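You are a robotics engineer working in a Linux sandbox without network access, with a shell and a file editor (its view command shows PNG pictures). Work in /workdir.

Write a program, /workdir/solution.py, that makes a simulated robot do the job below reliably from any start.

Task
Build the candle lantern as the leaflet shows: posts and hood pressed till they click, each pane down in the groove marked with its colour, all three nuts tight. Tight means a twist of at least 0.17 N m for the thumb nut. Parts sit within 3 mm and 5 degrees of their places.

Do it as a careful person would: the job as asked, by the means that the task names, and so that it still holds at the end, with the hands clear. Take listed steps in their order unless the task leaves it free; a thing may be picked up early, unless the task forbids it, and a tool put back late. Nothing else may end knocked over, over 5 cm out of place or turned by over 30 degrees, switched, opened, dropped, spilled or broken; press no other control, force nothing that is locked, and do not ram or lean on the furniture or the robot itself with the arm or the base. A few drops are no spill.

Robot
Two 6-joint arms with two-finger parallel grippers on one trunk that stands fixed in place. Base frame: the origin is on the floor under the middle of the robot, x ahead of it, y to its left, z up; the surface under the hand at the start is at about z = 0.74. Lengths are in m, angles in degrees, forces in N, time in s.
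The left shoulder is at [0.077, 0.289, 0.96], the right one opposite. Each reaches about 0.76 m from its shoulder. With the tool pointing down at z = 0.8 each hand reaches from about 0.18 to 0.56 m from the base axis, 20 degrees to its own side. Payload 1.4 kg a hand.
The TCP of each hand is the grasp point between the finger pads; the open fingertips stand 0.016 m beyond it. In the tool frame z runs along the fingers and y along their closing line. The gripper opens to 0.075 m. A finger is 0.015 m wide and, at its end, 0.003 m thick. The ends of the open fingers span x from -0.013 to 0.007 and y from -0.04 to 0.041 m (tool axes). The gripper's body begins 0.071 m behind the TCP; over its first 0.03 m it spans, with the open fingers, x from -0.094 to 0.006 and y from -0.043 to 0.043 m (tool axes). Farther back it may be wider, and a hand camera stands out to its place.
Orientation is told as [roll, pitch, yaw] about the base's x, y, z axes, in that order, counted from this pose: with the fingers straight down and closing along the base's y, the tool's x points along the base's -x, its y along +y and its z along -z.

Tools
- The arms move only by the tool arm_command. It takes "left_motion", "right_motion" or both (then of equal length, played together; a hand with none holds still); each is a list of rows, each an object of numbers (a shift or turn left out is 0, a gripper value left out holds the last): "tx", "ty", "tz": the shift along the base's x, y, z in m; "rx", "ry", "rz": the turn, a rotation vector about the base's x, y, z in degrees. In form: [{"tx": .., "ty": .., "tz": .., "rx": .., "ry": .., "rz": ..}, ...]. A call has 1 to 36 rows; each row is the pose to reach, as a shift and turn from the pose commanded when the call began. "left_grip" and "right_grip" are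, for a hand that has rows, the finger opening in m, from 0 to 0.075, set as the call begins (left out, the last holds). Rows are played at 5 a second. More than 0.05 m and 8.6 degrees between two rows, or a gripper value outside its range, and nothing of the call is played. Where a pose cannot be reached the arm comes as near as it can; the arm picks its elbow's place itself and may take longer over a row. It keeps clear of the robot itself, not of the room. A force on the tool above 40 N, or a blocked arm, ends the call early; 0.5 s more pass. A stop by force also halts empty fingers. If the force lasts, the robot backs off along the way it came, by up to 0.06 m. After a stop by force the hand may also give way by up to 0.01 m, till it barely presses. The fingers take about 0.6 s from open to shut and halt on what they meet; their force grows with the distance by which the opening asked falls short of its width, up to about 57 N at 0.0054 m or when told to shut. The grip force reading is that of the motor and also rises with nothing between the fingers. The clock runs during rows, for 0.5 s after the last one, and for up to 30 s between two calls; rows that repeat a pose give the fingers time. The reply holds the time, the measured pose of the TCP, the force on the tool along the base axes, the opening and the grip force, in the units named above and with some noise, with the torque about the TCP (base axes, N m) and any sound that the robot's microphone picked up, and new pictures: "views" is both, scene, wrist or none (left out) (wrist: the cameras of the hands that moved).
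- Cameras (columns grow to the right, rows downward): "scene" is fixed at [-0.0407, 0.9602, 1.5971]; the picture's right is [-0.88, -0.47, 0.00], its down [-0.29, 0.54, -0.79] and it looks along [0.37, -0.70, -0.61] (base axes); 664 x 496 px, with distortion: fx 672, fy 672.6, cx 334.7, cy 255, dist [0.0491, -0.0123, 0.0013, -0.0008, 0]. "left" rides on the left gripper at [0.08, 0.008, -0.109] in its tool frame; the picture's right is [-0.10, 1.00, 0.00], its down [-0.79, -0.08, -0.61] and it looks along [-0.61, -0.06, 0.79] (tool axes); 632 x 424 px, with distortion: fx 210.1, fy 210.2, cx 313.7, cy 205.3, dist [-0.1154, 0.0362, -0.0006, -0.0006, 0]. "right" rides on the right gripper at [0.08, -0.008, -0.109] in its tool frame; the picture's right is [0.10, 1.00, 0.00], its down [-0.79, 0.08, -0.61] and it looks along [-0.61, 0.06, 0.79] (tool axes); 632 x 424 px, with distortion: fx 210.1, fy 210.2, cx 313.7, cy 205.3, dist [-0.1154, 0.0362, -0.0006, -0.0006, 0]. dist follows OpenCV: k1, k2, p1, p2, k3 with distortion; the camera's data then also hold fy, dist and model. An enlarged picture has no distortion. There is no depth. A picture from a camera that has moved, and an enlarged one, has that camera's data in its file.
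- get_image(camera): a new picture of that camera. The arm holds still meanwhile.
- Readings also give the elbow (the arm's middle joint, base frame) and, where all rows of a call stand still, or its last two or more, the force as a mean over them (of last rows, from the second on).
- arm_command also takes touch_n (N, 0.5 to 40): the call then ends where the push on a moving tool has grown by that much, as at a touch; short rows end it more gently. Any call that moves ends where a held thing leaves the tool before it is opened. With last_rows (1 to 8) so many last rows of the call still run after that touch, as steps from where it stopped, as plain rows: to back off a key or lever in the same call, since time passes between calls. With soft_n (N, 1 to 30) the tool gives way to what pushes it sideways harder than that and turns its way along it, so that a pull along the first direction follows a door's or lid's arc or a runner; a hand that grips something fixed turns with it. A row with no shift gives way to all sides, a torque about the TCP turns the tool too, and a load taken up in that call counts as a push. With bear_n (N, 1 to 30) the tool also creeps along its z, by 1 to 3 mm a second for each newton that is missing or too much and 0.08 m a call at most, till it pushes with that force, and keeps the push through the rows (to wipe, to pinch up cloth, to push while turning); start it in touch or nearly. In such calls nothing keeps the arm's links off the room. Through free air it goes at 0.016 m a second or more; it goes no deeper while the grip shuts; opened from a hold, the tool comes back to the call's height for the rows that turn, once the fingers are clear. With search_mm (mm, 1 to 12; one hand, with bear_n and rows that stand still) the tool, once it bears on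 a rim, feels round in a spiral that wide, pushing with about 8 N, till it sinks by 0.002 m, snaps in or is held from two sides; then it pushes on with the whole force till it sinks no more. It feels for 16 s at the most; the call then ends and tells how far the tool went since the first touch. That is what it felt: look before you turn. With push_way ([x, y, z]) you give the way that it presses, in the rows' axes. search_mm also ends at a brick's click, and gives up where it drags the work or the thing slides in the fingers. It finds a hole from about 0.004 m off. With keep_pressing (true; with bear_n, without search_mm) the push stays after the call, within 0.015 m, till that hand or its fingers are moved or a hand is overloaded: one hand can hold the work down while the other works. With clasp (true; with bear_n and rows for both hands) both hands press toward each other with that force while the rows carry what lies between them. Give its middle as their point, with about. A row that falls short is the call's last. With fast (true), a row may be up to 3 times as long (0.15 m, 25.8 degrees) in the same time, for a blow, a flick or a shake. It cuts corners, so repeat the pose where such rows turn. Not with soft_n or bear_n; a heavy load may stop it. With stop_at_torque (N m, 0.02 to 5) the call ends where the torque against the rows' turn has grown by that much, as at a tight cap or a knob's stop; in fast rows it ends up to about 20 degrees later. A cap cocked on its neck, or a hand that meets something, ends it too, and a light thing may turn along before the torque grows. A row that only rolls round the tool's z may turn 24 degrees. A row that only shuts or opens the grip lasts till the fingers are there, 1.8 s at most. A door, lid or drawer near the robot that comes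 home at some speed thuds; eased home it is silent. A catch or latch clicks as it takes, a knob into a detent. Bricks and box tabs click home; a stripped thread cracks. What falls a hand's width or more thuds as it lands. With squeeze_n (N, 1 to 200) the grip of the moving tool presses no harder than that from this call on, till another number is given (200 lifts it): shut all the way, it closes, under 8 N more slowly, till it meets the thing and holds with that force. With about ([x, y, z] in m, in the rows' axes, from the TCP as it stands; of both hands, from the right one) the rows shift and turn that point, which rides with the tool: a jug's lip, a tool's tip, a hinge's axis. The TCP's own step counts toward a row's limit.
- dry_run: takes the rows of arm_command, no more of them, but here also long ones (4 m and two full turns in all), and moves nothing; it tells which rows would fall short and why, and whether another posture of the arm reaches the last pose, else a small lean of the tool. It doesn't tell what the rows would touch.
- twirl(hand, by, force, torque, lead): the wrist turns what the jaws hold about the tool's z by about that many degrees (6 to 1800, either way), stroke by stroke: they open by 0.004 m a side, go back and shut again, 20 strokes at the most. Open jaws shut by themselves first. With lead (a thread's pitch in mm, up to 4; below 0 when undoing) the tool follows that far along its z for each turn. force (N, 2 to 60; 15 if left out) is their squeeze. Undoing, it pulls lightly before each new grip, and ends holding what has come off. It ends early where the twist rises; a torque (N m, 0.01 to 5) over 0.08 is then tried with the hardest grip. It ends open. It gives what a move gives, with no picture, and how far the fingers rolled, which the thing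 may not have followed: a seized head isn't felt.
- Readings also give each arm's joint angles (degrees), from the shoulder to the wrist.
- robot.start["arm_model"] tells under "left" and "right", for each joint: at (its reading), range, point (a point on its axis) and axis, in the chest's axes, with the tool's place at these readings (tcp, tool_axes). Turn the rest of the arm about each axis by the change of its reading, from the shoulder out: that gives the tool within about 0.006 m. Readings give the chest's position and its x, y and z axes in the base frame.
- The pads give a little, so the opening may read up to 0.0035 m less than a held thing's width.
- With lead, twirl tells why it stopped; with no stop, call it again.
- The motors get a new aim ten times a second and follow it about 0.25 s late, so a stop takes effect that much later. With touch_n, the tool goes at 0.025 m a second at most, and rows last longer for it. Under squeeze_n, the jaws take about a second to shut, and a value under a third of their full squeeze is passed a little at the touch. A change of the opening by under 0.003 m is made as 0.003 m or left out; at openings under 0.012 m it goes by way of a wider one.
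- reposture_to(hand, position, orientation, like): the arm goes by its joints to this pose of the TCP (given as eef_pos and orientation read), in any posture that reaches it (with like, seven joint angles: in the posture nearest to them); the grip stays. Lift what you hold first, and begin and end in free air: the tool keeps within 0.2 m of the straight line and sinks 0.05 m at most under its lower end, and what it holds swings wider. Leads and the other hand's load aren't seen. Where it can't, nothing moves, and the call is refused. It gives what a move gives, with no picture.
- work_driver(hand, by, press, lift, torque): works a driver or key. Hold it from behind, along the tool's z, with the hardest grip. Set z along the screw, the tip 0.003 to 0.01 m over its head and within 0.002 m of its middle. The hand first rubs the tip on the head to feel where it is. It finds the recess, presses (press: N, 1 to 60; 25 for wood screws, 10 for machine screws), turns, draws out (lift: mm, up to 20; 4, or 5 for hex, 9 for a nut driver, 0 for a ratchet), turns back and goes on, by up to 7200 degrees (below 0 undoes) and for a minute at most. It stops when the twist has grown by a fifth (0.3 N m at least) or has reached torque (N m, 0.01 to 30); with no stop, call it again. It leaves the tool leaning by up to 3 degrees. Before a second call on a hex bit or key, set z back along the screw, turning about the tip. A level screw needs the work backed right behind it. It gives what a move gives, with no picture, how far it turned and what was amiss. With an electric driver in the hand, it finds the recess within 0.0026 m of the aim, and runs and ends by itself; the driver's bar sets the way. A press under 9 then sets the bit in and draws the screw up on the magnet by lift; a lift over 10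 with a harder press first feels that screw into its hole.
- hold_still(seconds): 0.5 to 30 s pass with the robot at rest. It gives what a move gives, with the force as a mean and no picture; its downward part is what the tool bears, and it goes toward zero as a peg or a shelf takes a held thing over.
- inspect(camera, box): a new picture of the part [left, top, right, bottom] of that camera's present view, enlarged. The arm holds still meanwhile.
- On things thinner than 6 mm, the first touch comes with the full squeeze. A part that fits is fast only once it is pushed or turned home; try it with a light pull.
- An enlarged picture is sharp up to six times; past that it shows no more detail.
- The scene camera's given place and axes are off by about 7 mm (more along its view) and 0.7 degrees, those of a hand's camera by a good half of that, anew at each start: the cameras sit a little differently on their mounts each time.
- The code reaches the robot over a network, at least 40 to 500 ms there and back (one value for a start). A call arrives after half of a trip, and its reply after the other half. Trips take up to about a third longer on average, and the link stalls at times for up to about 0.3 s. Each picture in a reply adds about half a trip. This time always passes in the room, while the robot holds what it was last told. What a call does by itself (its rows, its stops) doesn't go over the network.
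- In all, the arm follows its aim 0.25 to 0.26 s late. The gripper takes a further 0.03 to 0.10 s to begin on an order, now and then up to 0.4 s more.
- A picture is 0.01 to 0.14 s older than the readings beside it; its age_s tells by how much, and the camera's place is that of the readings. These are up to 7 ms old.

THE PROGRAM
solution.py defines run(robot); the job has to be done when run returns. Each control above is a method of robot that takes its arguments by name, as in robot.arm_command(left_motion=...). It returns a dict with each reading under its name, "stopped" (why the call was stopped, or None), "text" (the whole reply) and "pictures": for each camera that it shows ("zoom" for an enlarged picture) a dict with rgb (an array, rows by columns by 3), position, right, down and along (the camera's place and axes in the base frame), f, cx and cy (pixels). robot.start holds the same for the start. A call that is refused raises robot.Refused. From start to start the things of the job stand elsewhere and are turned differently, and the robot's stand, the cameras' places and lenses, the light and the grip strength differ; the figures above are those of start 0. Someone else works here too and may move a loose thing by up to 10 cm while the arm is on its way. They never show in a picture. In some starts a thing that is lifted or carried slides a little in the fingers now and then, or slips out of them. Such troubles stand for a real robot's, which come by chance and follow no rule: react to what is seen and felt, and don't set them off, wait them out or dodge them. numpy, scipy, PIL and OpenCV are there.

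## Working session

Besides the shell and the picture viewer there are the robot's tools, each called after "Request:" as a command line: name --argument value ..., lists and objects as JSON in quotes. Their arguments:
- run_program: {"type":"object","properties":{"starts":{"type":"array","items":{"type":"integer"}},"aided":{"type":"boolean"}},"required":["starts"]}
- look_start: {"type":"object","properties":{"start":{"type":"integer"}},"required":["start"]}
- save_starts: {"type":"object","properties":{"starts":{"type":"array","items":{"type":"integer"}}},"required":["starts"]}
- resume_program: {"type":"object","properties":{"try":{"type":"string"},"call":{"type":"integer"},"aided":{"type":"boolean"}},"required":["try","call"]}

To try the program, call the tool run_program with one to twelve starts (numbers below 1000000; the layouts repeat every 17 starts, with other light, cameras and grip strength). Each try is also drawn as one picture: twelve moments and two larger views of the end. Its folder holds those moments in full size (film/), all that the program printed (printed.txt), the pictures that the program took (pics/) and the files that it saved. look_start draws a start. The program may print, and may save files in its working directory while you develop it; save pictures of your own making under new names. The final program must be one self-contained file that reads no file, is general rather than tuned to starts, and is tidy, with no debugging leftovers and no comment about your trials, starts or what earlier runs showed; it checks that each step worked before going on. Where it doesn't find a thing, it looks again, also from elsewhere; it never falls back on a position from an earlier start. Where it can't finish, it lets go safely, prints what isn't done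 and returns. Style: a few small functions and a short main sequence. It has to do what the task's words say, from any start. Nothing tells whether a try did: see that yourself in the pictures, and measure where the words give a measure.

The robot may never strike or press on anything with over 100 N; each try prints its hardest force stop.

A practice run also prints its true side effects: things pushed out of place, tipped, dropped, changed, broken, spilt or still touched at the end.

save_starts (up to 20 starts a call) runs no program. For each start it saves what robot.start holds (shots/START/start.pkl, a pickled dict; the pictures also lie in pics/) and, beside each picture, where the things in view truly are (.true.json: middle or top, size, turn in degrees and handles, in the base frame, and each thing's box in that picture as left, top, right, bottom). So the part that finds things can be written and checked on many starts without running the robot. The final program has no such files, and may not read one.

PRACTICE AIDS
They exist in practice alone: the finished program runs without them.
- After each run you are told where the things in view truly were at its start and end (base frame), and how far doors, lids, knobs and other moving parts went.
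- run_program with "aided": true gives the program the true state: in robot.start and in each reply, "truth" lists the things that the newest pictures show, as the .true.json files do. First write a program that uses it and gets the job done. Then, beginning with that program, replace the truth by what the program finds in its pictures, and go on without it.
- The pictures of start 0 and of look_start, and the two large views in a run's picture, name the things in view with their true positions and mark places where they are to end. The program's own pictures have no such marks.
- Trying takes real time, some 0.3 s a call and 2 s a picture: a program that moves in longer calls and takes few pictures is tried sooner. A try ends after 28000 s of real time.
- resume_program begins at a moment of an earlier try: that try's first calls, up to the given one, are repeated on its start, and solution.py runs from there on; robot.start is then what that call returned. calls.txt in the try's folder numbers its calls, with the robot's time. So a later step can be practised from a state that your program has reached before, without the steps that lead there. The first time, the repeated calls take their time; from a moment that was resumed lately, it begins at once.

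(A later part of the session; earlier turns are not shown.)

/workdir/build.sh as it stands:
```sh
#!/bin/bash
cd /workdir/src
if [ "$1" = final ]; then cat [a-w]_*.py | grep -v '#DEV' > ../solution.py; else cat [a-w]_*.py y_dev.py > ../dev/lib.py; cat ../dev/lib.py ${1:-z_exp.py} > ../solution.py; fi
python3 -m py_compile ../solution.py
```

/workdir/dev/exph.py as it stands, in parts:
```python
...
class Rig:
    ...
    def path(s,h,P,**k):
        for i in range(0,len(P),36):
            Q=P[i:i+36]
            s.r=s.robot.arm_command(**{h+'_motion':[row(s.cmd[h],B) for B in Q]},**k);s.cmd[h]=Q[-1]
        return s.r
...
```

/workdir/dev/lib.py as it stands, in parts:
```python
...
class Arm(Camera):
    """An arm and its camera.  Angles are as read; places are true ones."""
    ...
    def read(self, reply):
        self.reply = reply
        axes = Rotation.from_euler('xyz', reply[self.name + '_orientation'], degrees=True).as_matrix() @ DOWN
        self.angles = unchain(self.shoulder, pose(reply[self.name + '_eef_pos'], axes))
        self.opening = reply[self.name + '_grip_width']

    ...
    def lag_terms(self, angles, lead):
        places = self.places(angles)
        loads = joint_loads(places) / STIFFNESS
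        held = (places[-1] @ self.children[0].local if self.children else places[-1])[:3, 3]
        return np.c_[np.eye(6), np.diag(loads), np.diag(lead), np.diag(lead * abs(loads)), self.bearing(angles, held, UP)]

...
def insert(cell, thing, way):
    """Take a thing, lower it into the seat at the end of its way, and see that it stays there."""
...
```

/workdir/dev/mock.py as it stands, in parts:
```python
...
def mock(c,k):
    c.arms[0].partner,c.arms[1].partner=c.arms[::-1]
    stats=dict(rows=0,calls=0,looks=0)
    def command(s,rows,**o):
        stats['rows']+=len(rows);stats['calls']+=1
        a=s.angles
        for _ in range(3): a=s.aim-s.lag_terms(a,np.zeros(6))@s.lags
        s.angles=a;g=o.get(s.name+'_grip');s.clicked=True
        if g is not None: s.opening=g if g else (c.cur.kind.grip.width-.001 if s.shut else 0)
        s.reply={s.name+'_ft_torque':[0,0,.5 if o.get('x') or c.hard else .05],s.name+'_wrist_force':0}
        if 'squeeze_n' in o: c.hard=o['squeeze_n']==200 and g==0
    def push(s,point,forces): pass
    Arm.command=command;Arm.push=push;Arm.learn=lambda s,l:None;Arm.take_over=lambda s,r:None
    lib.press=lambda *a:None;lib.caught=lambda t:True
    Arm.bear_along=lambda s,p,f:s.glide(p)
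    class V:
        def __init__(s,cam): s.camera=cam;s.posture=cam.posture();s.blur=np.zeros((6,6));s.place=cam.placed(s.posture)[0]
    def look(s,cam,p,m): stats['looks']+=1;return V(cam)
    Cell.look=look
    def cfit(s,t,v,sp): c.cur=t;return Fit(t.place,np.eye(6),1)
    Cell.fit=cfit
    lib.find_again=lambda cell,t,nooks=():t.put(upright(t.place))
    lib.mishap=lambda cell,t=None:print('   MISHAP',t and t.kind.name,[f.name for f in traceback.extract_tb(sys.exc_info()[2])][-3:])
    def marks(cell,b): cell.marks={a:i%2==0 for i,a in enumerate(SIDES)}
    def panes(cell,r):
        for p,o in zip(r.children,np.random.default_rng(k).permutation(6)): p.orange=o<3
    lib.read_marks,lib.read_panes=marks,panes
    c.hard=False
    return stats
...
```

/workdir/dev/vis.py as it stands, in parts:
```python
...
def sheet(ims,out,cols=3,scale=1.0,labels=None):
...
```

```bash
cd /workdir/dev && python3 - <<'E'
s=open('mock.py').read()
s=s.replace("""        a=s.angles
        for _ in range(3): a=s.aim-s.lag_terms(a,np.zeros(6))@s.lags
        s.angles=a;""","        s.angles=s.aim;")
s=s.replace("Arm.command=command;","Arm.aiming=lambda s,a,lead=0:a;Arm.command=command;")
open('mock.py','w').write(s)
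E
seq 0 16 | timeout 570 xargs -P2 -n1 python3 mock.py 2>&1 | cut -c1-400
```

```text
Mishap: the fingers missed the nut
   MISHAP nut ['screw_down', 'run_down', 'pinch']
Mishap: no hand can bring the nut there
   MISHAP nut ['move_aside', 'transfer', 'take']
Mishap: no hand can bring the nut there
   MISHAP nut ['move_aside', 'transfer', 'take']
Mishap: no hand can bring the nut there
   MISHAP nut ['move_aside', 'transfer', 'take']
Mishap: no hand can bring the nut there
   MISHAP nut ['move_aside', 'transfer', 'take']
   FAILED too many mishaps
1 {'rows': 3244, 'calls': 359, 'looks': 201} 120s ASIDE ASIDE cup:4.9/26 PASS STROKE28 ASIDE RAKE ASIDE ASIDE RAKE ASIDE ASIDE RAKE ASIDE ASIDE RAKE ASIDE
Mishap: the fingers missed the nut
   MISHAP nut ['screw_down', 'run_down', 'pinch']
Mishap: no hand can bring the nut there
   MISHAP nut ['move_aside', 'transfer', 'take']
Mishap: no hand can bring the nut there
   MISHAP nut ['move_aside', 'transfer', 'take']
Mishap: no hand can bring the nut there
   MISHAP nut ['move_aside', 'transfer', 'take']
Mishap: no hand can bring the nut there
   MISHAP nut ['move_aside', 'transfer', 'take']
   FAILED too many mishaps
0 {'rows': 3431, 'calls': 369, 'looks': 203} 131s ASIDE ASIDE ASIDE cup:4.9/26 PASS STROKE29 ASIDE RAKE ASIDE ASIDE RAKE ASIDE ASIDE RAKE ASIDE ASIDE RAKE ASIDE
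Mishap: the fingers missed the nut
   MISHAP nut ['screw_down', 'run_down', 'pinch']
Mishap: no hand can bring the nut there
   MISHAP nut ['move_aside', 'transfer', 'take']
Mishap: no hand can bring the nut there
   MISHAP nut ['move_aside', 'transfer', 'take']
Mishap: no hand can bring the nut there
   MISHAP nut ['move_aside', 'transfer', 'take']
Mishap: no hand can bring the nut there
   MISHAP nut ['move_aside', 'transfer', 'take']
   FAILED too many mishaps
2 {'rows': 3383, 'calls': 381, 'looks': 205} 120s ASIDE ASIDE ASIDE ASIDE cup:4.9/26 frame:3.0/42 PASS pane:2.0/42 pane:1.8/42 STROKE28 ASIDE RAKE ASIDE ASIDE RAKE ASIDE ASIDE RAKE ASIDE ASIDE RAKE ASIDE
Mishap: the fingers missed the nut
   MISHAP nut ['screw_down', 'run_down', 'pinch']
Mishap: no hand can bring the nut there
   MISHAP nut ['move_aside', 'transfer', 'take']
Mishap: no hand can bring the nut there
   MISHAP nut ['move_aside', 'transfer', 'take']
Mishap: no hand can bring the nut there
   MISHAP nut ['move_aside', 'transfer', 'take']
Mishap: no hand can bring the nut there
   MISHAP nut ['move_aside', 'transfer', 'take']
   FAILED too many mishaps
3 {'rows': 3313, 'calls': 368, 'looks': 203} 122s ASIDE ASIDE cup:4.9/26 ASIDE frame:2.0/49 PASS STROKE27 ASIDE RAKE ASIDE ASIDE RAKE ASIDE ASIDE RAKE ASIDE ASIDE RAKE ASIDE
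Mishap: the fingers missed the nut
   MISHAP nut ['screw_down', 'run_down', 'pinch']
Mishap: no hand can bring the nut there
   MISHAP nut ['move_aside', 'transfer', 'take']
Mishap: no hand can bring the nut there
   MISHAP nut ['move_aside', 'transfer', 'take']
Mishap: no hand can bring the nut there
   MISHAP nut ['move_aside', 'transfer', 'take']
Mishap: no hand can bring the nut there
   MISHAP nut ['move_aside', 'transfer', 'take']
   FAILED too many mishaps
4 {'rows': 3258, 'calls': 367, 'looks': 203} 114s ASIDE ASIDE cup:4.9/26 ASIDE PASS pane:1.6/42 STROKE28 ASIDE RAKE ASIDE ASIDE RAKE ASIDE ASIDE RAKE ASIDE ASIDE RAKE ASIDE
Mishap: the fingers missed the nut
   MISHAP nut ['screw_down', 'run_down', 'pinch']
Mishap: no hand can bring the nut there
   MISHAP nut ['move_aside', 'transfer', 'take']
Mishap: no hand can bring the nut there
   MISHAP nut ['move_aside', 'transfer', 'take']
Mishap: no hand can bring the nut there
   MISHAP nut ['move_aside', 'transfer', 'take']
Mishap: no hand can bring the nut there
   MISHAP nut ['move_aside', 'transfer', 'take']
   FAILED too many mishaps
5 {'rows': 3387, 'calls': 375, 'looks': 204} 114s ASIDE ASIDE RAKE ASIDE cup:4.9/26 ASIDE frame:1.8/49 PASS pane:1.8/42 STROKE28 ASIDE RAKE ASIDE ASIDE RAKE ASIDE ASIDE RAKE ASIDE ASIDE RAKE ASIDE
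Mishap: the fingers missed the nut
   MISHAP nut ['screw_down', 'run_down', 'pinch']
Mishap: no hand can bring the nut there
   MISHAP nut ['move_aside', 'transfer', 'take']
Mishap: no hand can bring the nut there
   MISHAP nut ['move_aside', 'transfer', 'take']
Mishap: no hand can bring the nut there
   MISHAP nut ['move_aside', 'transfer', 'take']
Mishap: no hand can bring the nut there
   MISHAP nut ['move_aside', 'transfer', 'take']
   FAILED too many mishaps
6 {'rows': 3143, 'calls': 355, 'looks': 201} 112s ASIDE ASIDE cup:4.9/26 PASS pane:1.5/34 roof:1.5/42 STROKE28 ASIDE RAKE ASIDE ASIDE RAKE ASIDE ASIDE RAKE ASIDE ASIDE RAKE ASIDE
Mishap: the fingers missed the nut
   MISHAP nut ['screw_down', 'run_down', 'pinch']
Mishap: no hand can bring the nut there
   MISHAP nut ['move_aside', 'transfer', 'take']
Mishap: no hand can bring the nut there
   MISHAP nut ['move_aside', 'transfer', 'take']
Mishap: no hand can bring the nut there
   MISHAP nut ['move_aside', 'transfer', 'take']
Mishap: no hand can bring the nut there
   MISHAP nut ['move_aside', 'transfer', 'take']
   FAILED too many mishaps
7 {'rows': 3206, 'calls': 358, 'looks': 201} 117s ASIDE ASIDE cup:4.9/26 PASS pane:1.7/42 STROKE26 ASIDE RAKE ASIDE ASIDE RAKE ASIDE ASIDE RAKE ASIDE ASIDE RAKE ASIDE
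```

```bash
cd /workdir/dev && pkill -f mock.py; sed -i 's/def cfit(s,t,v,sp): c.cur=t;return/def cfit(s,t,v,sp):\n        if t.kind is not BASE or not t.children: c.cur=t\n        return/' mock.py && echo 8 14 15 16 | timeout 560 xargs -P2 -n1 python3 mock.py 2>&1 | cut -c1-400
```

```text
14 {'rows': 5408, 'calls': 559, 'looks': 233} 82s ASIDE cup:4.9/26 ASIDE PASS STROKE26 STROKE27 STROKE28
8 {'rows': 5638, 'calls': 575, 'looks': 237} 88s ASIDE ASIDE cup:4.9/26 ASIDE PASS STROKE28 STROKE29 STROKE28 ASIDE
15 {'rows': 5464, 'calls': 558, 'looks': 233} 82s ASIDE cup:5.2/26 ASIDE PASS STROKE29 STROKE27 STROKE28
16 {'rows': 5590, 'calls': 570, 'looks': 237} 90s ASIDE ASIDE cup:4.9/26 ASIDE PASS STROKE28 ASIDE STROKE29 STROKE28
```

```bash
cd /workdir && ./build.sh && cat tmp/stop.txt && df -h /workdir | tail -1 && du -sh runs
```

```text
none
/dev/vda        252G  6.8G   75G   9% /
4.8G	runs
```

Request:
run_program --starts '[20,5,14,15,16,17,18,4,8,27,12,7]'

```text
start 20: the program ran to its end; ended at 2652 s after 1274 calls; force stops 0; side effects: none; picture: runs/020_start20/film.png
truly, at the start (base frame, m): lantern base middle [0.575, 0.091, 0.815], turned -177.0 degrees; column sleeve middle [0.469, -0.15, 0.804], turned -98.0 degrees; column sleeve middle [0.464, -0.186, 0.804], turned -98.0 degrees; column sleeve middle [0.459, -0.221, 0.804], turned -98.0 degrees; candle cup middle [0.531, -0.392, 0.749], turned -41.0 degrees; lantern candle middle [0.645, 0.518, 0.775], turned 116.0 degrees; slotted frame middle [0.672, 0.326, 0.746], turned -90.0 degrees; orange pane middle [0.464, 0.428, 0.808], turned 3.0 degrees; teal pane middle [0.466, 0.392, 0.808], turned 3.0 degrees; orange pane middle [0.471, 0.284, 0.808], turned 3.0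 degrees; teal pane middle [0.467, 0.356, 0.808], turned 3.0 degrees; orange pane middle [0.469, 0.32, 0.808], turned 3.0 degrees; teal pane middle [0.473, 0.248, 0.808], turned 3.0 degrees; copper roof middle [0.626, -0.154, 0.773], turned -88.0 degrees; corner post middle [0.484, -0.043, 0.804], turned -98.0 degrees; thumb nut middle [0.542, 0.296, 0.747], turned 177.0 degrees
truly, at the end (base frame, m): lantern base middle [0.425, 0.099, 0.815], turned 165.0 degrees; column sleeve middle [0.444, 0.028, 0.804], turned -45.0 degrees; column sleeve middle [0.477, 0.152, 0.804], turned -60.0 degrees; column sleeve middle [0.353, 0.119, 0.804], turned -45.0 degrees; candle cup middle [0.426, 0.1, 0.76], turned 49.0 degrees; lantern candle middle [0.426, 0.1, 0.789], turned 70.0 degrees; slotted frame middle [0.426, 0.099, 0.858], turned -135.0 degrees; orange pane middle [0.364, 0.083, 0.811], turned -75.0 degrees; teal pane middle [0.379, 0.144, 0.811], turned 45.0 degrees; orange pane middle [0.471, 0.055, 0.811], turned 45.0 degrees; teal pane middle [0.409, 0.037, 0.811], turned -15.0 degrees; orange pane middle [0.442, 0.162, 0.811], turned -15.0 degrees; teal pane middle [0.487, 0.116, 0.811], turned -75.0 degrees; copper roof middle [0.426, 0.099, 0.897], turned -75.0 degrees; corner post middle [0.497, 0.081, 0.804], turned -76.0 degrees; thumb nut middle [0.477, 0.152, 0.886], turned 105.0 degrees
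Mishap: the hood does not sit in its place

start 5: the program ran to its end; ended at 3163 s after 1378 calls; force stops 0; side effects: none; picture: runs/020_start5/film.png
truly, at the start (base frame, m): lantern base middle [0.532, -0.015, 0.815], turned 2.0 degrees; column sleeve middle [0.473, -0.284, 0.804], turned -85.0 degrees; column sleeve middle [0.476, -0.32, 0.804], turned -85.0 degrees; column sleeve middle [0.479, -0.355, 0.804], turned -85.0 degrees; candle cup middle [0.773, -0.418, 0.749], turned -154.0 degrees; lantern candle middle [0.685, 0.424, 0.775], turned -35.0 degrees; slotted frame middle [0.652, 0.242, 0.746], turned 84.0 degrees; orange pane middle [0.455, 0.331, 0.808], turned 14.0 degrees; teal pane middle [0.464, 0.296, 0.808], turned 14.0 degrees; orange pane middle [0.489, 0.191, 0.808], turned 14.0 degrees; teal pane middle [0.472, 0.261, 0.808], turned 14.0 degrees; orange pane middle [0.481, 0.226, 0.808], turned 14.0 degrees; teal pane middle [0.498, 0.156, 0.808], turned 14.0 degrees; copper roof middle [0.61, -0.232, 0.773], turned -90.0 degrees; corner post middle [0.463, -0.176, 0.804], turned -85.0 degrees; thumb nut middle [0.408, -0.019, 0.747], turned -98.0 degrees
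truly, at the end (base frame, m): lantern base middle [0.439, 0.01, 0.815], turned 28.0 degrees; column sleeve middle [0.436, -0.064, 0.804], turned -62.0 degrees; column sleeve middle [0.505, 0.045, 0.804], turned -47.0 degrees; column sleeve middle [0.376, 0.049, 0.804], turned -32.0 degrees; candle cup middle [0.44, 0.01, 0.76], turned -82.0 degrees; lantern candle middle [0.44, 0.011, 0.789], turned 25.0 degrees; slotted frame middle [0.439, 0.01, 0.858], turned 87.0 degrees; orange pane middle [0.375, 0.012, 0.811], turned -92.0 degrees; teal pane middle [0.409, 0.067, 0.811], turned 28.0 degrees; orange pane middle [0.469, -0.047, 0.811], turned -152.0 degrees; teal pane middle [0.405, -0.045, 0.811], turned -32.0 degrees; orange pane middle [0.473, 0.064, 0.811], turned -32.0 degrees; teal pane middle [0.503, 0.007, 0.811], turned 88.0 degrees; copper roof middle [0.439, 0.01, 0.897], turned -92.0 degrees; corner post middle [0.502, -0.03, 0.805], turned -63.0 degrees; thumb nut middle [0.436, -0.064, 0.886], turned 171.0 degrees
Mishap: the hood does not sit in its place

start 14: the program ran to its end; ended at 2189 s after 1103 calls; force stops 0; side effects: none; picture: runs/020_start14/film.png
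truly, at the start (base frame, m): lantern base middle [0.564, 0.065, 0.815], turned 168.0 degrees; column sleeve middle [0.446, -0.189, 0.804], turned -96.0 degrees; column sleeve middle [0.442, -0.225, 0.804], turned -96.0 degrees; column sleeve middle [0.439, -0.261, 0.804], turned -96.0 degrees; candle cup middle [0.684, -0.383, 0.749], turned 5.0 degrees; lantern candle middle [0.738, 0.475, 0.775], turned -32.0 degrees; slotted frame middle [0.658, 0.269, 0.746], turned -175.0 degrees; orange pane middle [0.498, 0.466, 0.808], turned -3.0 degrees; teal pane middle [0.497, 0.43, 0.808], turned -3.0 degrees; orange pane middle [0.492, 0.322, 0.808], turned -3.0 degrees; teal pane middle [0.495, 0.394, 0.808], turned -3.0 degrees; orange pane middle [0.494, 0.358, 0.808], turned -3.0 degrees; teal pane middle [0.49, 0.286, 0.808], turned -3.0 degrees; copper roof middle [0.675, -0.173, 0.773], turned -55.0 degrees; corner post middle [0.456, -0.082, 0.804], turned -96.0 degrees; thumb nut middle [0.37, 0.224, 0.747], turned 14.0 degrees
truly, at the end (base frame, m): lantern base middle [0.428, 0.068, 0.815], turned 163.0 degrees; column sleeve middle [0.444, -0.004, 0.804], turned -47.0 degrees; column sleeve middle [0.483, 0.118, 0.804], turned -62.0 degrees; column sleeve middle [0.357, 0.09, 0.804], turned -48.0 degrees; candle cup middle [0.428, 0.067, 0.76], turned 79.0 degrees; slotted frame middle [0.428, 0.068, 0.858], turned 163.0 degrees; orange pane middle [0.365, 0.054, 0.811], turned -77.0 degrees; teal pane middle [0.384, 0.114, 0.811], turned 43.0 degrees; orange pane middle [0.471, 0.021, 0.811], turned 43.0 degrees; teal pane middle [0.408, 0.006, 0.811], turned -17.0 degrees; orange pane middle [0.446, 0.129, 0.811], turned -17.0 degrees; copper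 roof middle [0.429, 0.068, 0.897], turned -77.0 degrees; corner post middle [0.499, 0.046, 0.804], turned -62.0 degrees; thumb nut middle [0.482, 0.118, 0.886], turned -72.0 degrees; corner post middle [0.374, 0.018, 0.804], turned -93.0 degrees; thumb nut middle [0.357, 0.09, 0.886], turned 24.0 degrees

start 15: the program ran to its end; ended at 2318 s after 1202 calls; force stops 0; side effects: none; picture: runs/020_start15/film.png
truly, at the start (base frame, m): lantern base middle [0.551, 0.063, 0.815], turned -9.0 degrees; column sleeve middle [0.495, -0.211, 0.804], turned -91.0 degrees; column sleeve middle [0.494, -0.247, 0.804], turned -91.0 degrees; column sleeve middle [0.494, -0.283, 0.804], turned -91.0 degrees; candle cup middle [0.641, -0.347, 0.749], turned -124.0 degrees; lantern candle middle [0.651, 0.498, 0.775], turned 56.0 degrees; slotted frame middle [0.663, 0.324, 0.746], turned -47.0 degrees; orange pane middle [0.475, 0.414, 0.808], turned 0.0 degrees; teal pane middle [0.475, 0.378, 0.808], turned 0.0 degrees; orange pane middle [0.475, 0.27, 0.808], turned 0.0 degrees; teal pane middle [0.475, 0.342, 0.808], turned 0.0 degrees; orange pane middle [0.475, 0.306, 0.808], turned 0.0 degrees; teal pane middle [0.475, 0.234, 0.808], turned 0.0 degrees; copper roof middle [0.657, -0.169, 0.773], turned -116.0 degrees; corner post middle [0.496, -0.103, 0.804], turned -91.0 degrees; thumb nut middle [0.395, 0.296, 0.747], turned 111.0 degrees
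truly, at the end (base frame, m): lantern base middle [0.432, 0.041, 0.815], turned -88.0 degrees; column sleeve middle [0.436, -0.033, 0.804], turned -58.0 degrees; column sleeve middle [0.495, 0.081, 0.804], turned -58.0 degrees; column sleeve middle [0.366, 0.075, 0.804], turned -43.0 degrees; candle cup middle [0.433, 0.04, 0.76], turned -61.0 degrees; lantern candle middle [0.433, 0.04, 0.789], turned 14.0 degrees; slotted frame middle [0.433, 0.041, 0.858], turned -148.0 degrees; orange pane middle [0.368, 0.038, 0.811], turned -87.0 degrees; teal pane middle [0.398, 0.094, 0.811], turned 32.0 degrees; orange pane middle [0.467, -0.013, 0.811], turned 32.0 degrees; teal pane middle [0.403, -0.016, 0.811], turned -27.0 degrees; teal pane middle [0.496, 0.044, 0.811], turned -87.0 degrees; copper roof middle [0.433, 0.041, 0.897], turned -88.0 degrees; corner post middle [0.498, 0.007, 0.804], turned -58.0 degrees; thumb nut middle [0.367, 0.075, 0.886], turned 25.0 degrees; corner post middle [0.37, 0.001, 0.804], turned -103.0 degrees
Mishap: stopped in row 7 (right hand): the held thing left the tool; the commanded pose is now the measured one

start 16: the program ran to its end; ended at 2317 s after 1134 calls; force stops 0; side effects: none; picture: runs/020_start16/film.png
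truly, at the start (base frame, m): lantern base middle [0.539, 0.06, 0.815], turned -91.0 degrees; column sleeve middle [0.398, -0.274, 0.804], turned -92.0 degrees; column sleeve middle [0.396, -0.31, 0.804], turned -92.0 degrees; column sleeve middle [0.395, -0.346, 0.804], turned -92.0 degrees; candle cup middle [0.587, -0.352, 0.749], turned -168.0 degrees; lantern candle middle [0.69, 0.44, 0.775], turned 136.0 degrees; slotted frame middle [0.653, 0.292, 0.746], turned 175.0 degrees; orange pane middle [0.356, 0.365, 0.808], turned -4.0 degrees; teal pane middle [0.353, 0.329, 0.808], turned -4.0 degrees; orange pane middle [0.346, 0.222, 0.808], turned -4.0 degrees; teal pane middle [0.351, 0.293, 0.808], turned -4.0 degrees; orange pane middle [0.348, 0.258, 0.808], turned -4.0 degrees; teal pane middle [0.343, 0.186, 0.808], turned -4.0 degrees; copper roof middle [0.537, -0.157, 0.773], turned -95.0 degrees; corner post middle [0.402, -0.167, 0.804], turned -92.0 degrees; thumb nut middle [0.663, -0.014, 0.747], turned -33.0 degrees
truly, at the end (base frame, m): lantern base middle [0.384, 0.055, 0.815], turned 140.0 degrees; column sleeve middle [0.454, 0.08, 0.804], turned -70.0 degrees; column sleeve middle [0.37, -0.018, 0.804], turned -56.0 degrees; column sleeve middle [0.328, 0.104, 0.804], turned -25.0 degrees; candle cup middle [0.385, 0.056, 0.76], turned -114.0 degrees; lantern candle middle [0.385, 0.056, 0.789], turned 95.0 degrees; slotted frame middle [0.384, 0.056, 0.858], turned 79.0 degrees; orange pane middle [0.321, 0.067, 0.811], turned -101.0 degrees; teal pane middle [0.362, 0.116, 0.811], turned 19.0 degrees; orange pane middle [0.406, -0.005, 0.811], turned 19.0 degrees; teal pane middle [0.342, 0.007, 0.811], turned -41.0 degrees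; orange pane middle [0.426, 0.104, 0.811], turned -41.0 degrees; teal pane middle [0.447, 0.044, 0.811], turned -101.0 degrees; copper roof middle [0.384, 0.055, 0.897], turned -101.0 degrees; corner post middle [0.44, 0.007, 0.804], turned -56.0 degrees; thumb nut middle [0.454, 0.08, 0.886], turned -100.0 degrees

start 17: the program ran to its end; ended at 2382 s after 1164 calls; force stops 0; side effects: none; picture: runs/020_start17/film.png
truly, at the start (base frame, m): lantern base middle [0.542, 0.029, 0.815], turned 14.0 degrees; column sleeve middle [0.382, -0.219, 0.804], turned -91.0 degrees; column sleeve middle [0.381, -0.255, 0.804], turned -91.0 degrees; column sleeve middle [0.381, -0.291, 0.804], turned -91.0 degrees; candle cup middle [0.463, -0.339, 0.749], turned 4.0 degrees; lantern candle middle [0.405, 0.429, 0.775], turned 96.0 degrees; slotted frame middle [0.577, 0.294, 0.746], turned -96.0 degrees; orange pane middle [0.387, 0.363, 0.808], turned 2.0 degrees; teal pane middle [0.388, 0.327, 0.808], turned 2.0 degrees; orange pane middle [0.393, 0.219, 0.808], turned 2.0 degrees; teal pane middle [0.39, 0.291, 0.808], turned 2.0 degrees; orange pane middle [0.391, 0.255, 0.808], turned 2.0 degrees; teal pane middle [0.394, 0.183, 0.808], turned 2.0 degrees; copper roof middle [0.631, -0.218, 0.773], turned -174.0 degrees; corner post middle [0.383, -0.111, 0.804], turned -91.0 degrees; thumb nut middle [0.373, 0.009, 0.747], turned -65.0 degrees
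truly, at the end (base frame, m): lantern base middle [0.416, 0.044, 0.815], turned -81.0 degrees; column sleeve middle [0.429, -0.029, 0.804], turned -51.0 degrees; column sleeve middle [0.474, 0.091, 0.804], turned -51.0 degrees; column sleeve middle [0.347, 0.07, 0.804], turned -36.0 degrees; candle cup middle [0.415, 0.044, 0.76], turned 58.0 degrees; lantern candle middle [0.416, 0.043, 0.789], turned 121.0 degrees; slotted frame middle [0.416, 0.043, 0.858], turned 159.0 degrees; orange pane middle [0.352, 0.033, 0.811], turned -81.0 degrees; teal pane middle [0.375, 0.094, 0.811], turned 39.0 degrees; orange pane middle [0.456, -0.006, 0.811], turned 39.0 degrees; teal pane middle [0.393, -0.016, 0.811], turned -21.0 degrees; orange pane middle [0.439, 0.103, 0.811], turned -21.0 degrees; teal pane middle [0.479, 0.054, 0.811], turned -81.0 degrees; copper roof middle [0.416, 0.043, 0.897], turned -81.0 degrees; corner post middle [0.485, 0.018, 0.805], turned -80.0 degrees; thumb nut middle [0.428, -0.029, 0.886], turned -65.0 degrees

start 18: the program ran to its end; ended at 2473 s after 1198 calls; force stops 0; side effects: none; picture: runs/020_start18/film.png
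truly, at the start (base frame, m): lantern base middle [0.515, 0.05, 0.815], turned -8.0 degrees; column sleeve middle [0.37, -0.226, 0.804], turned -99.0 degrees; column sleeve middle [0.365, -0.262, 0.804], turned -99.0 degrees; column sleeve middle [0.359, -0.297, 0.804], turned -99.0 degrees; candle cup middle [0.421, -0.409, 0.749], turned -116.0 degrees; lantern candle middle [0.551, 0.512, 0.775], turned 127.0 degrees; slotted frame middle [0.601, 0.276, 0.746], turned -95.0 degrees; orange pane middle [0.364, 0.381, 0.808], turned 13.0 degrees; teal pane middle [0.372, 0.346, 0.808], turned 13.0 degrees; orange pane middle [0.396, 0.24, 0.808], turned 13.0 degrees; teal pane middle [0.38, 0.311, 0.808], turned 13.0 degrees; orange pane middle [0.388, 0.276, 0.808], turned 13.0 degrees; teal pane middle [0.405, 0.205, 0.808], turned 13.0 degrees; copper roof middle [0.626, -0.234, 0.773], turned 100.0 degrees; corner post middle [0.386, -0.119, 0.804], turned -99.0 degrees; thumb nut middle [0.351, -0.045, 0.747], turned 97.0 degrees
truly, at the end (base frame, m): lantern base middle [0.392, 0.042, 0.815], turned -89.0 degrees; column sleeve middle [0.393, -0.031, 0.804], turned -90.0 degrees; column sleeve middle [0.456, 0.08, 0.804], turned -45.0 degrees; column sleeve middle [0.327, 0.078, 0.804], turned -44.0 degrees; candle cup middle [0.392, 0.042, 0.76], turned -40.0 degrees; lantern candle middle [0.392, 0.041, 0.789], turned 52.0 degrees; slotted frame middle [0.392, 0.042, 0.858], turned -89.0 degrees; orange pane middle [0.328, 0.041, 0.811], turned -90.0 degrees; teal pane middle [0.359, 0.098, 0.811], turned 31.0 degrees; orange pane middle [0.425, -0.014, 0.811], turned 31.0 degrees; teal pane middle [0.361, -0.014, 0.811], turned -29.0 degrees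; orange pane middle [0.423, 0.098, 0.811], turned -29.0 degrees; copper roof middle [0.392, 0.042, 0.897], turned 151.0 degrees; corner post middle [0.457, 0.006, 0.804], turned -90.0 degrees; thumb nut middle [0.456, 0.08, 0.886], turned 41.0 degrees; corner post middle [0.328, 0.004, 0.804], turned -75.0 degrees

start 4: the program ran to its end; ended at 2278 s after 1046 calls; force stops 0; side effects: none; picture: runs/020_start4/film.png
truly, at the start (base frame, m): lantern base middle [0.537, 0.027, 0.815], turned 2.0 degrees; column sleeve middle [0.473, -0.206, 0.804], turned -92.0 degrees; column sleeve middle [0.471, -0.242, 0.804], turned -92.0 degrees; column sleeve middle [0.47, -0.278, 0.804], turned -92.0 degrees; candle cup middle [0.672, -0.369, 0.749], turned 82.0 degrees; lantern candle middle [0.775, 0.399, 0.775], turned 145.0 degrees; slotted frame middle [0.613, 0.287, 0.746], turned -59.0 degrees; orange pane middle [0.44, 0.37, 0.808], turned -7.0 degrees; teal pane middle [0.436, 0.334, 0.808], turned -7.0 degrees; orange pane middle [0.423, 0.227, 0.808], turned -7.0 degrees; teal pane middle [0.431, 0.298, 0.808], turned -7.0 degrees; orange pane middle [0.427, 0.263, 0.808], turned -7.0 degrees; teal pane middle [0.419, 0.191, 0.808], turned -7.0 degrees; copper roof middle [0.656, -0.195, 0.773], turned -59.0 degrees; corner post middle [0.476, -0.098, 0.804], turned -92.0 degrees; thumb nut middle [0.395, -0.038, 0.747], turned -92.0 degrees
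truly, at the end (base frame, m): lantern base middle [0.393, -0.013, 0.82], turned -120.0 degrees; column sleeve middle [0.358, -0.078, 0.804], turned -105.0 degrees; column sleeve middle [0.468, -0.013, 0.821], turned -89.0 degrees; column sleeve middle [0.358, 0.051, 0.804], turned -91.0 degrees; candle cup middle [0.401, -0.013, 0.766], turned 114.0 degrees; lantern candle middle [0.395, -0.013, 0.795], turned 55.0 degrees; slotted frame middle [0.386, -0.014, 0.863], turned 180.0 degrees; orange pane middle [0.338, 0.019, 0.809], turned -120.0 degrees; teal pane middle [0.438, 0.333, 0.808], turned -8.0 degrees; orange pane middle [0.393, -0.077, 0.817], turned 180.0 degrees; teal pane middle [0.338, -0.045, 0.809], turned -61.0 degrees; orange pane middle [0.448, 0.018, 0.826], turned -61.0 degrees; teal pane middle [0.447, -0.046, 0.826], turned -120.0 degrees; copper roof middle [0.38, -0.014, 0.902], turned -120.0 degrees; corner post middle [0.431, -0.077, 0.816], turned -105.0 degrees; thumb nut middle [0.397, -0.439, 0.747], turned -153.0 degrees
Mishap: stopped in row 8 (right hand): the held thing left the tool; the commanded pose is now the measured one
Mishap: the fingers missed the cup
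Mishap: no hand can bring the pane there
Mishap: no hand can bring the pane there
Mishap: no hand can bring the pane there
Mishap: no hand can bring the pane there
Mishap: no hand can bring the pane there
GAVE UP pane
Mishap: no free way
Mishap: no free way
Mishap: no free way
Mishap: no free way
Mishap: no free way
GAVE UP nut
Mishap: no free way
Mishap: no free way
Mishap: no free way
Mishap: the base is not to be found
Mishap: the base is not to be found
GAVE UP nut
persist(install, cell, thing, seat)
         ~~~~~~~^^^^^^^^^^^^^^^^^^^^^^^^^^^^
  File "solution.py", line 1997, in persist
    raise Trouble('too many mishaps')
<run_path>.Trouble: too many mishaps

start 8: the program ran to its end; ended at 2372 s after 1222 calls; force stops 0; side effects: none; picture: runs/020_start8/film.png
truly, at the start (base frame, m): lantern base middle [0.648, 0.059, 0.815], turned 155.0 degrees; column sleeve middle [0.475, -0.183, 0.804], turned -90.0 degrees; column sleeve middle [0.475, -0.219, 0.804], turned -90.0 degrees; column sleeve middle [0.475, -0.255, 0.804], turned -90.0 degrees; candle cup middle [0.402, -0.392, 0.749], turned -94.0 degrees; lantern candle middle [0.673, 0.545, 0.775], turned 3.0 degrees; slotted frame middle [0.654, 0.309, 0.746], turned 72.0 degrees; orange pane middle [0.481, 0.419, 0.808], turned 0.0 degrees; teal pane middle [0.481, 0.383, 0.808], turned 0.0 degrees; orange pane middle [0.48, 0.275, 0.808], turned 0.0 degrees; teal pane middle [0.48, 0.347, 0.808], turned 0.0 degrees; orange pane middle [0.48, 0.311, 0.808], turned 0.0 degrees; teal pane middle [0.48, 0.239, 0.808], turned 0.0 degrees; copper roof middle [0.625, -0.217, 0.773], turned -11.0 degrees; corner post middle [0.475, -0.075, 0.804], turned -90.0 degrees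; thumb nut middle [0.424, 0.089, 0.747], turned 177.0 degrees
truly, at the end (base frame, m): lantern base middle [0.415, 0.057, 0.815], turned 156.0 degrees; column sleeve middle [0.423, -0.017, 0.804], turned -54.0 degrees; column sleeve middle [0.475, 0.101, 0.804], turned -54.0 degrees; column sleeve middle [0.348, 0.087, 0.804], turned -54.0 degrees; candle cup middle [0.416, 0.058, 0.76], turned -15.0 degrees; lantern candle middle [0.415, 0.058, 0.789], turned -69.0 degrees; slotted frame middle [0.416, 0.057, 0.858], turned -24.0 degrees; orange pane middle [0.352, 0.051, 0.811], turned -84.0 degrees; teal pane middle [0.378, 0.109, 0.811], turned 36.0 degrees; orange pane middle [0.453, 0.005, 0.811], turned 36.0 degrees; teal pane middle [0.39, -0.001, 0.811], turned -24.0 degrees; orange pane middle [0.442, 0.115, 0.811], turned -24.0 degrees; teal pane middle [0.48, 0.063, 0.811], turned -84.0 degrees; copper roof middle [0.416, 0.057, 0.897], turned 36.0 degrees; corner post middle [0.483, 0.027, 0.804], turned -99.0 degrees; thumb nut middle [0.348, 0.087, 0.886], turned 106.0 degrees

start 27: the program ran to its end; ended at 2550 s after 1281 calls; force stops 0; side effects: none; picture: runs/020_start27/film.png
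truly, at the start (base frame, m): lantern base middle [0.667, 0.104, 0.815], turned -167.0 degrees; column sleeve middle [0.473, -0.142, 0.804], turned -94.0 degrees; column sleeve middle [0.471, -0.178, 0.804], turned -94.0 degrees; column sleeve middle [0.468, -0.214, 0.804], turned -94.0 degrees; candle cup middle [0.738, -0.304, 0.749], turned -111.0 degrees; lantern candle middle [0.562, 0.512, 0.775], turned 22.0 degrees; slotted frame middle [0.62, 0.336, 0.746], turned 18.0 degrees; orange pane middle [0.406, 0.405, 0.808], turned 4.0 degrees; teal pane middle [0.408, 0.369, 0.808], turned 4.0 degrees; orange pane middle [0.415, 0.261, 0.808], turned 4.0 degrees; teal pane middle [0.41, 0.333, 0.808], turned 4.0 degrees; orange pane middle [0.413, 0.297, 0.808], turned 4.0 degrees; teal pane middle [0.417, 0.225, 0.808], turned 4.0 degrees; copper roof middle [0.657, -0.133, 0.773], turned -64.0 degrees; corner post middle [0.481, -0.034, 0.804], turned -94.0 degrees; thumb nut middle [0.457, 0.084, 0.747], turned -179.0 degrees
truly, at the end (base frame, m): lantern base middle [0.425, 0.1, 0.815], turned 164.0 degrees; column sleeve middle [0.443, 0.028, 0.804], turned -47.0 degrees; column sleeve middle [0.479, 0.15, 0.804], turned -62.0 degrees; column sleeve middle [0.354, 0.121, 0.804], turned -47.0 degrees; candle cup middle [0.425, 0.099, 0.76], turned -37.0 degrees; lantern candle middle [0.424, 0.099, 0.789], turned -24.0 degrees; slotted frame middle [0.425, 0.099, 0.858], turned -76.0 degrees; orange pane middle [0.363, 0.084, 0.811], turned -76.0 degrees; teal pane middle [0.381, 0.145, 0.811], turned 44.0 degrees; orange pane middle [0.47, 0.053, 0.811], turned 44.0 degrees; teal pane middle [0.407, 0.038, 0.811], turned -16.0 degrees; orange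 pane middle [0.443, 0.161, 0.811], turned -16.0 degrees; teal pane middle [0.487, 0.114, 0.811], turned -76.0 degrees; copper roof middle [0.425, 0.099, 0.897], turned -76.0 degrees; corner post middle [0.496, 0.079, 0.804], turned -77.0 degrees; thumb nut middle [0.354, 0.12, 0.886], turned 137.0 degrees

start 12: the program ran to its end; ended at 2196 s after 1168 calls; force stops 0; side effects: none; picture: runs/020_start12/film.png
truly, at the start (base frame, m): lantern base middle [0.517, 0.029, 0.815], turned -8.0 degrees; column sleeve middle [0.384, -0.226, 0.804], turned -97.0 degrees; column sleeve middle [0.38, -0.262, 0.804], turned -97.0 degrees; column sleeve middle [0.376, -0.298, 0.804], turned -97.0 degrees; candle cup middle [0.519, -0.461, 0.749], turned -34.0 degrees; lantern candle middle [0.593, 0.454, 0.775], turned -120.0 degrees; slotted frame middle [0.621, 0.322, 0.746], turned -4.0 degrees; orange pane middle [0.421, 0.391, 0.808], turned -17.0 degrees; teal pane middle [0.41, 0.357, 0.808], turned -17.0 degrees; orange pane middle [0.379, 0.254, 0.808], turned -17.0 degrees; teal pane middle [0.4, 0.323, 0.808], turned -17.0 degrees; orange pane middle [0.389, 0.288, 0.808], turned -17.0 degrees; teal pane middle [0.368, 0.219, 0.808], turned -17.0 degrees; copper roof middle [0.547, -0.2, 0.773], turned -72.0 degrees; corner post middle [0.397, -0.119, 0.804], turned -97.0 degrees; thumb nut middle [0.597, 0.195, 0.747], turned -7.0 degrees
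truly, at the end (base frame, m): lantern base middle [0.398, 0.038, 0.815], turned -91.0 degrees; column sleeve middle [0.397, -0.036, 0.804], turned -60.0 degrees; column sleeve middle [0.463, 0.074, 0.804], turned -67.0 degrees; column sleeve middle [0.335, 0.076, 0.804], turned -46.0 degrees; candle cup middle [0.398, 0.038, 0.76], turned 42.0 degrees; lantern candle middle [0.398, 0.037, 0.789], turned 165.0 degrees; slotted frame middle [0.399, 0.038, 0.858], turned -91.0 degrees; orange pane middle [0.335, 0.039, 0.811], turned -91.0 degrees; teal pane middle [0.368, 0.094, 0.811], turned 29.0 degrees; orange pane middle [0.43, -0.017, 0.811], turned 29.0 degrees; teal pane middle [0.365, -0.017, 0.811], turned -30.0 degrees; orange pane middle [0.431, 0.093, 0.811], turned -31.0 degrees; teal pane middle [0.463, 0.037, 0.811], turned -90.0 degrees; copper roof middle [0.398, 0.037, 0.897], turned -91.0 degrees; corner post middle [0.462, 0.0, 0.805], turned -106.0 degrees; thumb nut middle [0.603, 0.088, 0.747], turned 46.0 degrees
Mishap: stopped in row 12 (left hand): the held thing left the tool; the commanded pose is now the measured one
Mishap: the nut is not where it was
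Mishap: the nut is not where it was
Mishap: the nut is not where it was
Mishap: the nut is not where it was
GAVE UP nut

start 7: the program ran to its end; ended at 2366 s after 1209 calls; force stops 0; side effects: none; picture: runs/020_start7/film.png
truly, at the start (base frame, m): lantern base middle [0.563, -0.008, 0.815], turned 1.0 degrees; column sleeve middle [0.482, -0.282, 0.804], turned -94.0 degrees; column sleeve middle [0.48, -0.318, 0.804], turned -94.0 degrees; column sleeve middle [0.477, -0.354, 0.804], turned -94.0 degrees; candle cup middle [0.427, -0.091, 0.749], turned -84.0 degrees; lantern candle middle [0.512, 0.456, 0.775], turned -56.0 degrees; slotted frame middle [0.664, 0.248, 0.746], turned 35.0 degrees; orange pane middle [0.484, 0.356, 0.808], turned -8.0 degrees; teal pane middle [0.478, 0.32, 0.808], turned -8.0 degrees; orange pane middle [0.462, 0.214, 0.808], turned -8.0 degrees; teal pane middle [0.473, 0.285, 0.808], turned -8.0 degrees; orange pane middle [0.468, 0.249, 0.808], turned -8.0 degrees; teal pane middle [0.457, 0.178, 0.808], turned -8.0 degrees; copper roof middle [0.638, -0.248, 0.773], turned -103.0 degrees; corner post middle [0.489, -0.174, 0.804], turned -94.0 degrees; thumb nut middle [0.714, 0.096, 0.747], turned -100.0 degrees
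truly, at the end (base frame, m): lantern base middle [0.435, 0.031, 0.815], turned 30.0 degrees; column sleeve middle [0.435, -0.043, 0.804], turned -60.0 degrees; column sleeve middle [0.5, 0.068, 0.804], turned -62.0 degrees; column sleeve middle [0.371, 0.068, 0.804], turned -30.0 degrees; candle cup middle [0.436, 0.031, 0.76], turned -114.0 degrees; lantern candle middle [0.435, 0.03, 0.789], turned -132.0 degrees; slotted frame middle [0.436, 0.03, 0.858], turned 30.0 degrees; orange pane middle [0.372, 0.031, 0.811], turned -90.0 degrees; teal pane middle [0.404, 0.086, 0.811], turned 30.0 degrees; orange pane middle [0.468, -0.025, 0.811], turned 30.0 degrees; teal pane middle [0.404, -0.025, 0.811], turned -30.0 degrees; teal pane middle [0.5, 0.031, 0.811], turned -90.0 degrees; copper roof middle [0.436, 0.031, 0.897], turned -90.0 degrees; corner post middle [0.499, -0.006, 0.805], turned -62.0 degrees; thumb nut middle [0.499, 0.068, 0.886], turned 170.0 degrees; corner post middle [0.371, -0.006, 0.805], turned -45.0 degrees
```

```bash
cd /workdir && ls runs/020_start20 | head -20 && python3 - <<'E'
import sys;sys.path.insert(0,'dev')
import cv2,vis,numpy as np
S=[20,5,14,15,16,17,18,8,27,12,7]
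ims=[cv2.resize(cv2.imread(f'runs/020_start{s}/end.jpg')[...,::-1],(420,420)) for s in S]
vis.sheet([np.ascontiguousarray(i) for i in ims],'a.png',4,1,S)
E
for s in 20 5 14 15 16 17 18 4 8 27 12 7; do echo "== $s"; grep -hE "MISHAP|RIM|wriggled|RAKE|FOUND|PLAY|TIGHT|PASS|take over" runs/020_start$s/log.txt | sed -E 's/ [0-9]+s cpu[0-9]+//; s/array//' | cut -c1-110 | awk '/PLAY/{printf "P%s ",$3;next}/wriggled/{printf "w ";next}/take over/{next}/TIGHT/{printf "T%s/%s ",$4,$6;next}{printf "\n%s ",$0}'; echo; done
```

```text
calls.txt
ck0092.cell
ck0124.cell
ck0156.cell
ck0210.cell
ck0238.cell
ck0278.cell
ck0319.cell
ck0353.cell
ck0383.cell
ck0412.cell
ck0449.cell
ck0536.cell
ck0587.cell
ck0623.cell
ck0668.cell
ck0712.cell
ck0749.cell
ck0789.cell
ck0919.cell
== 20
w w 
[c449] PASS 1.4508693887361117 inf w w P1.4 T2176/0.27 w P2.7 T2176/0.28 w P1.5 T2280/0.28 w 
[c1229] MISHAP ('hood', None, ([0.418, 0.092, 0.921])) Trouble('the hood does not sit in its place') ['persist 
[c1235] FOUND base 0.6225257163199432 None [ 0.0003 -0.0016 -0.0001] 
[c1237] FOUND hood 0.5047426594957466 base [-0.0005 -0.0024  0.0003] 
== 5

[c139] RAKE cup [inf, inf, inf, inf, inf, inf, inf, inf, np.float64(13.0), np.float64(13.1), np.float64(1.4),  
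[c150] FOUND cup 0.4228644100697937 None [0.002  0.0016 0.0021] 
[c461] PASS 1.5621804744174992 13.258520447576723 
[c546] PASS 3.9561411190613365 13.121009368302344 w w w P1.4 T2280/0.26 w P1.2 T2152/0.28 w P2.7 T2176/0.27 
[c1334] MISHAP ('hood', None, ([0.453, 0.008, 0.921])) Trouble('the hood does not sit in its place') ['persist 
[c1340] FOUND base 0.5955605261076193 None [-0.001   0.0014  0.0001] 
[c1342] FOUND hood 0.7116611128806231 base [-0.0018  0.0012 -0.0001] 
== 14

[c426] PASS 1.2980816293989943 inf w P2.1 T2280/0.29 w P3.1 T2280/0.29 w P3.1 T2176/0.30 
== 15
w w 
[c439] PASS 1.2908652235821425 27.06506642520824 
[c718] MISHAP ('roof', 'right', ([ 0.676, -0.16 ,  0.839])) Trouble('stopped in row 7 (right hand): the held t 
[c724] FOUND base 0.5224997270274454 None [-0.0009 -0.001   0.    ] 
[c727] FOUND roof 0.68986684445626 None [-0.0171 -0.0009 -0.0991] w P1.6 T2192/0.26 w P1.3 T2144/0.30 w P2.9 T2280/0.29 
== 16
w w P1.3 T2280/0.31 w P2.4 T2280/0.28 w P2.0 T2280/0.26 
== 17
w 
[c450] PASS 1.0889197723394826 14.160011519276235 w P2.3 T2176/0.30 w P2.9 T2280/0.27 w P3.2 T2176/0.28 
== 18

[c440] PASS 0.8739714175249055 13.77207558318746 w w w w P1.5 T2176/0.29 w P2.3 T2280/0.27 w P2.7 T2176/0.29 
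== 4

[c151] MISHAP ('cup', 'right', ([ 0.484, -0.379,  0.856])) Trouble('stopped in row 8 (right hand): the held th 
[c157] FOUND base 0.6678281858633135 None [-0.0004 -0.0008  0.    ] 
[c159] FOUND cup 0.59542575900808 None [-0.0055 -0.0074 -0.116 ] 
[c167] MISHAP ('cup', None, ([ 0.478, -0.387,  0.74 ])) Trouble('the fingers missed the cup') ['persist', 'ins 
[c173] FOUND base 0.6704466511615493 None [0.0012 0.0017 0.    ] 
[c175] FOUND cup 0.4244213711858728 None [ 0.0137 -0.0366 -0.0001] 
[c465] PASS 1.8136144100938267 inf 
[c721] PASS inf inf 
[c721] MISHAP ('pane', None, ([0.44 , 0.335, 0.746])) Trouble('no hand can bring the pane there') ['persist',  
[c728] FOUND base 0.565888237804828 None [0.001  0.0007 0.    ] 
[c732] FOUND pane rack 0.4946036737718134 None [ 0.0005 -0.0008  0.    ] 
[c734] FOUND pane 0.6678208962507475 pane rack [-0.0007 -0.0003  0.0003] 
[c734] PASS inf inf 
[c734] MISHAP ('pane', None, ([0.441, 0.334, 0.746])) Trouble('no hand can bring the pane there') ['persist',  
[c738] FOUND base 0.5689098697741591 None [-0.0006 -0.0009  0.    ] 
[c742] FOUND pane rack 0.5363460920827475 None [-0.001   0.0015  0.    ] 
[c744] FOUND pane 0.6969018361427065 pane rack [ 0.0008 -0.0003 -0.0001] 
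[c744] PASS inf inf 
[c744] MISHAP ('pane', None, ([0.441, 0.335, 0.746])) Trouble('no hand can bring the pane there') ['persist',  
[c748] FOUND base 0.5645728114668493 None [-0.0002 -0.0001  0.    ] 
[c752] FOUND pane rack 0.5389279368849119 None [-0.0002 -0.0001  0.    ] 
[c754] FOUND pane 0.7332992784175354 pane rack [-0.0001  0.001   0.0001] 
[c754] PASS inf inf 
[c754] MISHAP ('pane', None, ([0.441, 0.336, 0.746])) Trouble('no hand can bring the pane there') ['persist',  
[c758] FOUND base 0.5694736622388127 None [0.0001 0.0005 0.    ] 
[c762] FOUND pane rack 0.5205144637244258 None [ 0.0006 -0.0012  0.    ] 
[c764] FOUND pane 0.7026675562307317 pane rack [-0.0005  0.0001 -0.0002] 
[c764] PASS inf inf 
[c764] MISHAP ('pane', None, ([0.441, 0.335, 0.746])) Trouble('no hand can bring the pane there') ['persist',  w P2.1 T2296/0.29 
[c942] RAKE nut [np.float64(3.4), np.float64(1.6), np.float64(26.2), np.float64(0.6), np.float64(3.2), np.floa 
[c951] MISHAP ('nut', None, ([ 0.653, -0.012,  0.74 ])) Trouble('no free way') ['persist', 'install', 'bring', 
[c953] MISHAP ('nut', None, ([ 0.653, -0.012,  0.74 ])) Trouble('no free way') ['persist', 'recover', 'find_ag 
[c955] MISHAP ('nut', None, ([ 0.653, -0.012,  0.74 ])) Trouble('no free way') ['persist', 'recover', 'find_ag 
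[c957] MISHAP ('nut', None, ([ 0.653, -0.012,  0.74 ])) Trouble('no free way') ['persist', 'recover', 'find_ag 
[c959] MISHAP ('nut', None, ([ 0.653, -0.012,  0.74 ])) Trouble('no free way') ['persist', 'recover', 'find_ag 
[c961] MISHAP ('nut', None, ([ 0.399, -0.44 ,  0.74 ])) Trouble('no free way') ['persist', 'install', 'bring', 
[c963] MISHAP ('nut', None, ([ 0.399, -0.44 ,  0.74 ])) Trouble('no free way') ['persist', 'recover', 'find_ag 
[c965] MISHAP ('nut', None, ([ 0.399, -0.44 ,  0.74 ])) Trouble('no free way') ['persist', 'recover', 'find_ag 
[c1004] MISHAP ('nut', None, ([ 0.399, -0.44 ,  0.74 ])) Trouble('the base is not to be found') ['persist', 'r 
[c1043] MISHAP ('nut', None, ([ 0.399, -0.44 ,  0.74 ])) Trouble('the base is not to be found') ['persist', 'r 
== 8
w 
[c475] PASS 1.0336892326366425 inf w w P2.8 T2176/0.28 w P11.3 
[c936] RIM nut 0.0055 w P1.2 T2280/0.27 w P2.4 T2176/0.31 
== 27
w 
[c498] PASS 1.556246064663783 inf w w P1.9 T2176/0.27 w P2.3 T2176/0.27 w P1.4 T2280/0.26 
== 12
w 
[c467] PASS 0.8361586116377733 12.485945542808274 w P2.0 T2176/0.26 
[c932] MISHAP ('nut', 'left', ([0.567, 0.213, 0.924])) Trouble('stopped in row 12 (left hand): the held thing  
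[c941] FOUND base 0.5123482268579602 None [-0.0011  0.001   0.    ] 
[c945] FOUND nut 0.7041010649856216 None [ 0.0248 -0.1094 -0.1837] 
[c947] MISHAP ('nut', None, ([0.592, 0.104, 0.74 ])) Trouble('the nut is not where it was') ['persist', 'insta 
[c951] FOUND base 0.5509221748491351 None [-0.0016  0.0018  0.    ] 
[c955] FOUND nut 0.7235713132624795 None [ 0.0005 -0.0011  0.    ] 
[c957] MISHAP ('nut', None, ([0.592, 0.103, 0.74 ])) Trouble('the nut is not where it was') ['persist', 'insta 
[c961] FOUND base 0.5439927937279896 None [-0.002   0.0004  0.    ] 
[c965] FOUND nut 0.7196180489782102 None [0.0005 0.0002 0.    ] 
[c967] MISHAP ('nut', None, ([0.593, 0.103, 0.74 ])) Trouble('the nut is not where it was') ['persist', 'insta 
[c971] FOUND base 0.601453951084544 None [-0.002   0.0009  0.    ] 
[c973] FOUND nut 0.6950661084037846 None [ 0.0003 -0.0011  0.    ] 
[c975] MISHAP ('nut', None, ([0.593, 0.102, 0.74 ])) Trouble('the nut is not where it was') ['persist', 'insta w P1.8 T2280/0.27 w 
== 7
w w 
[c430] PASS 1.063012032803381 14.682566102866744 w w P2.8 T2280/0.27 w P0.9 T2184/0.32 w P2.9 T2280/0.28 
```

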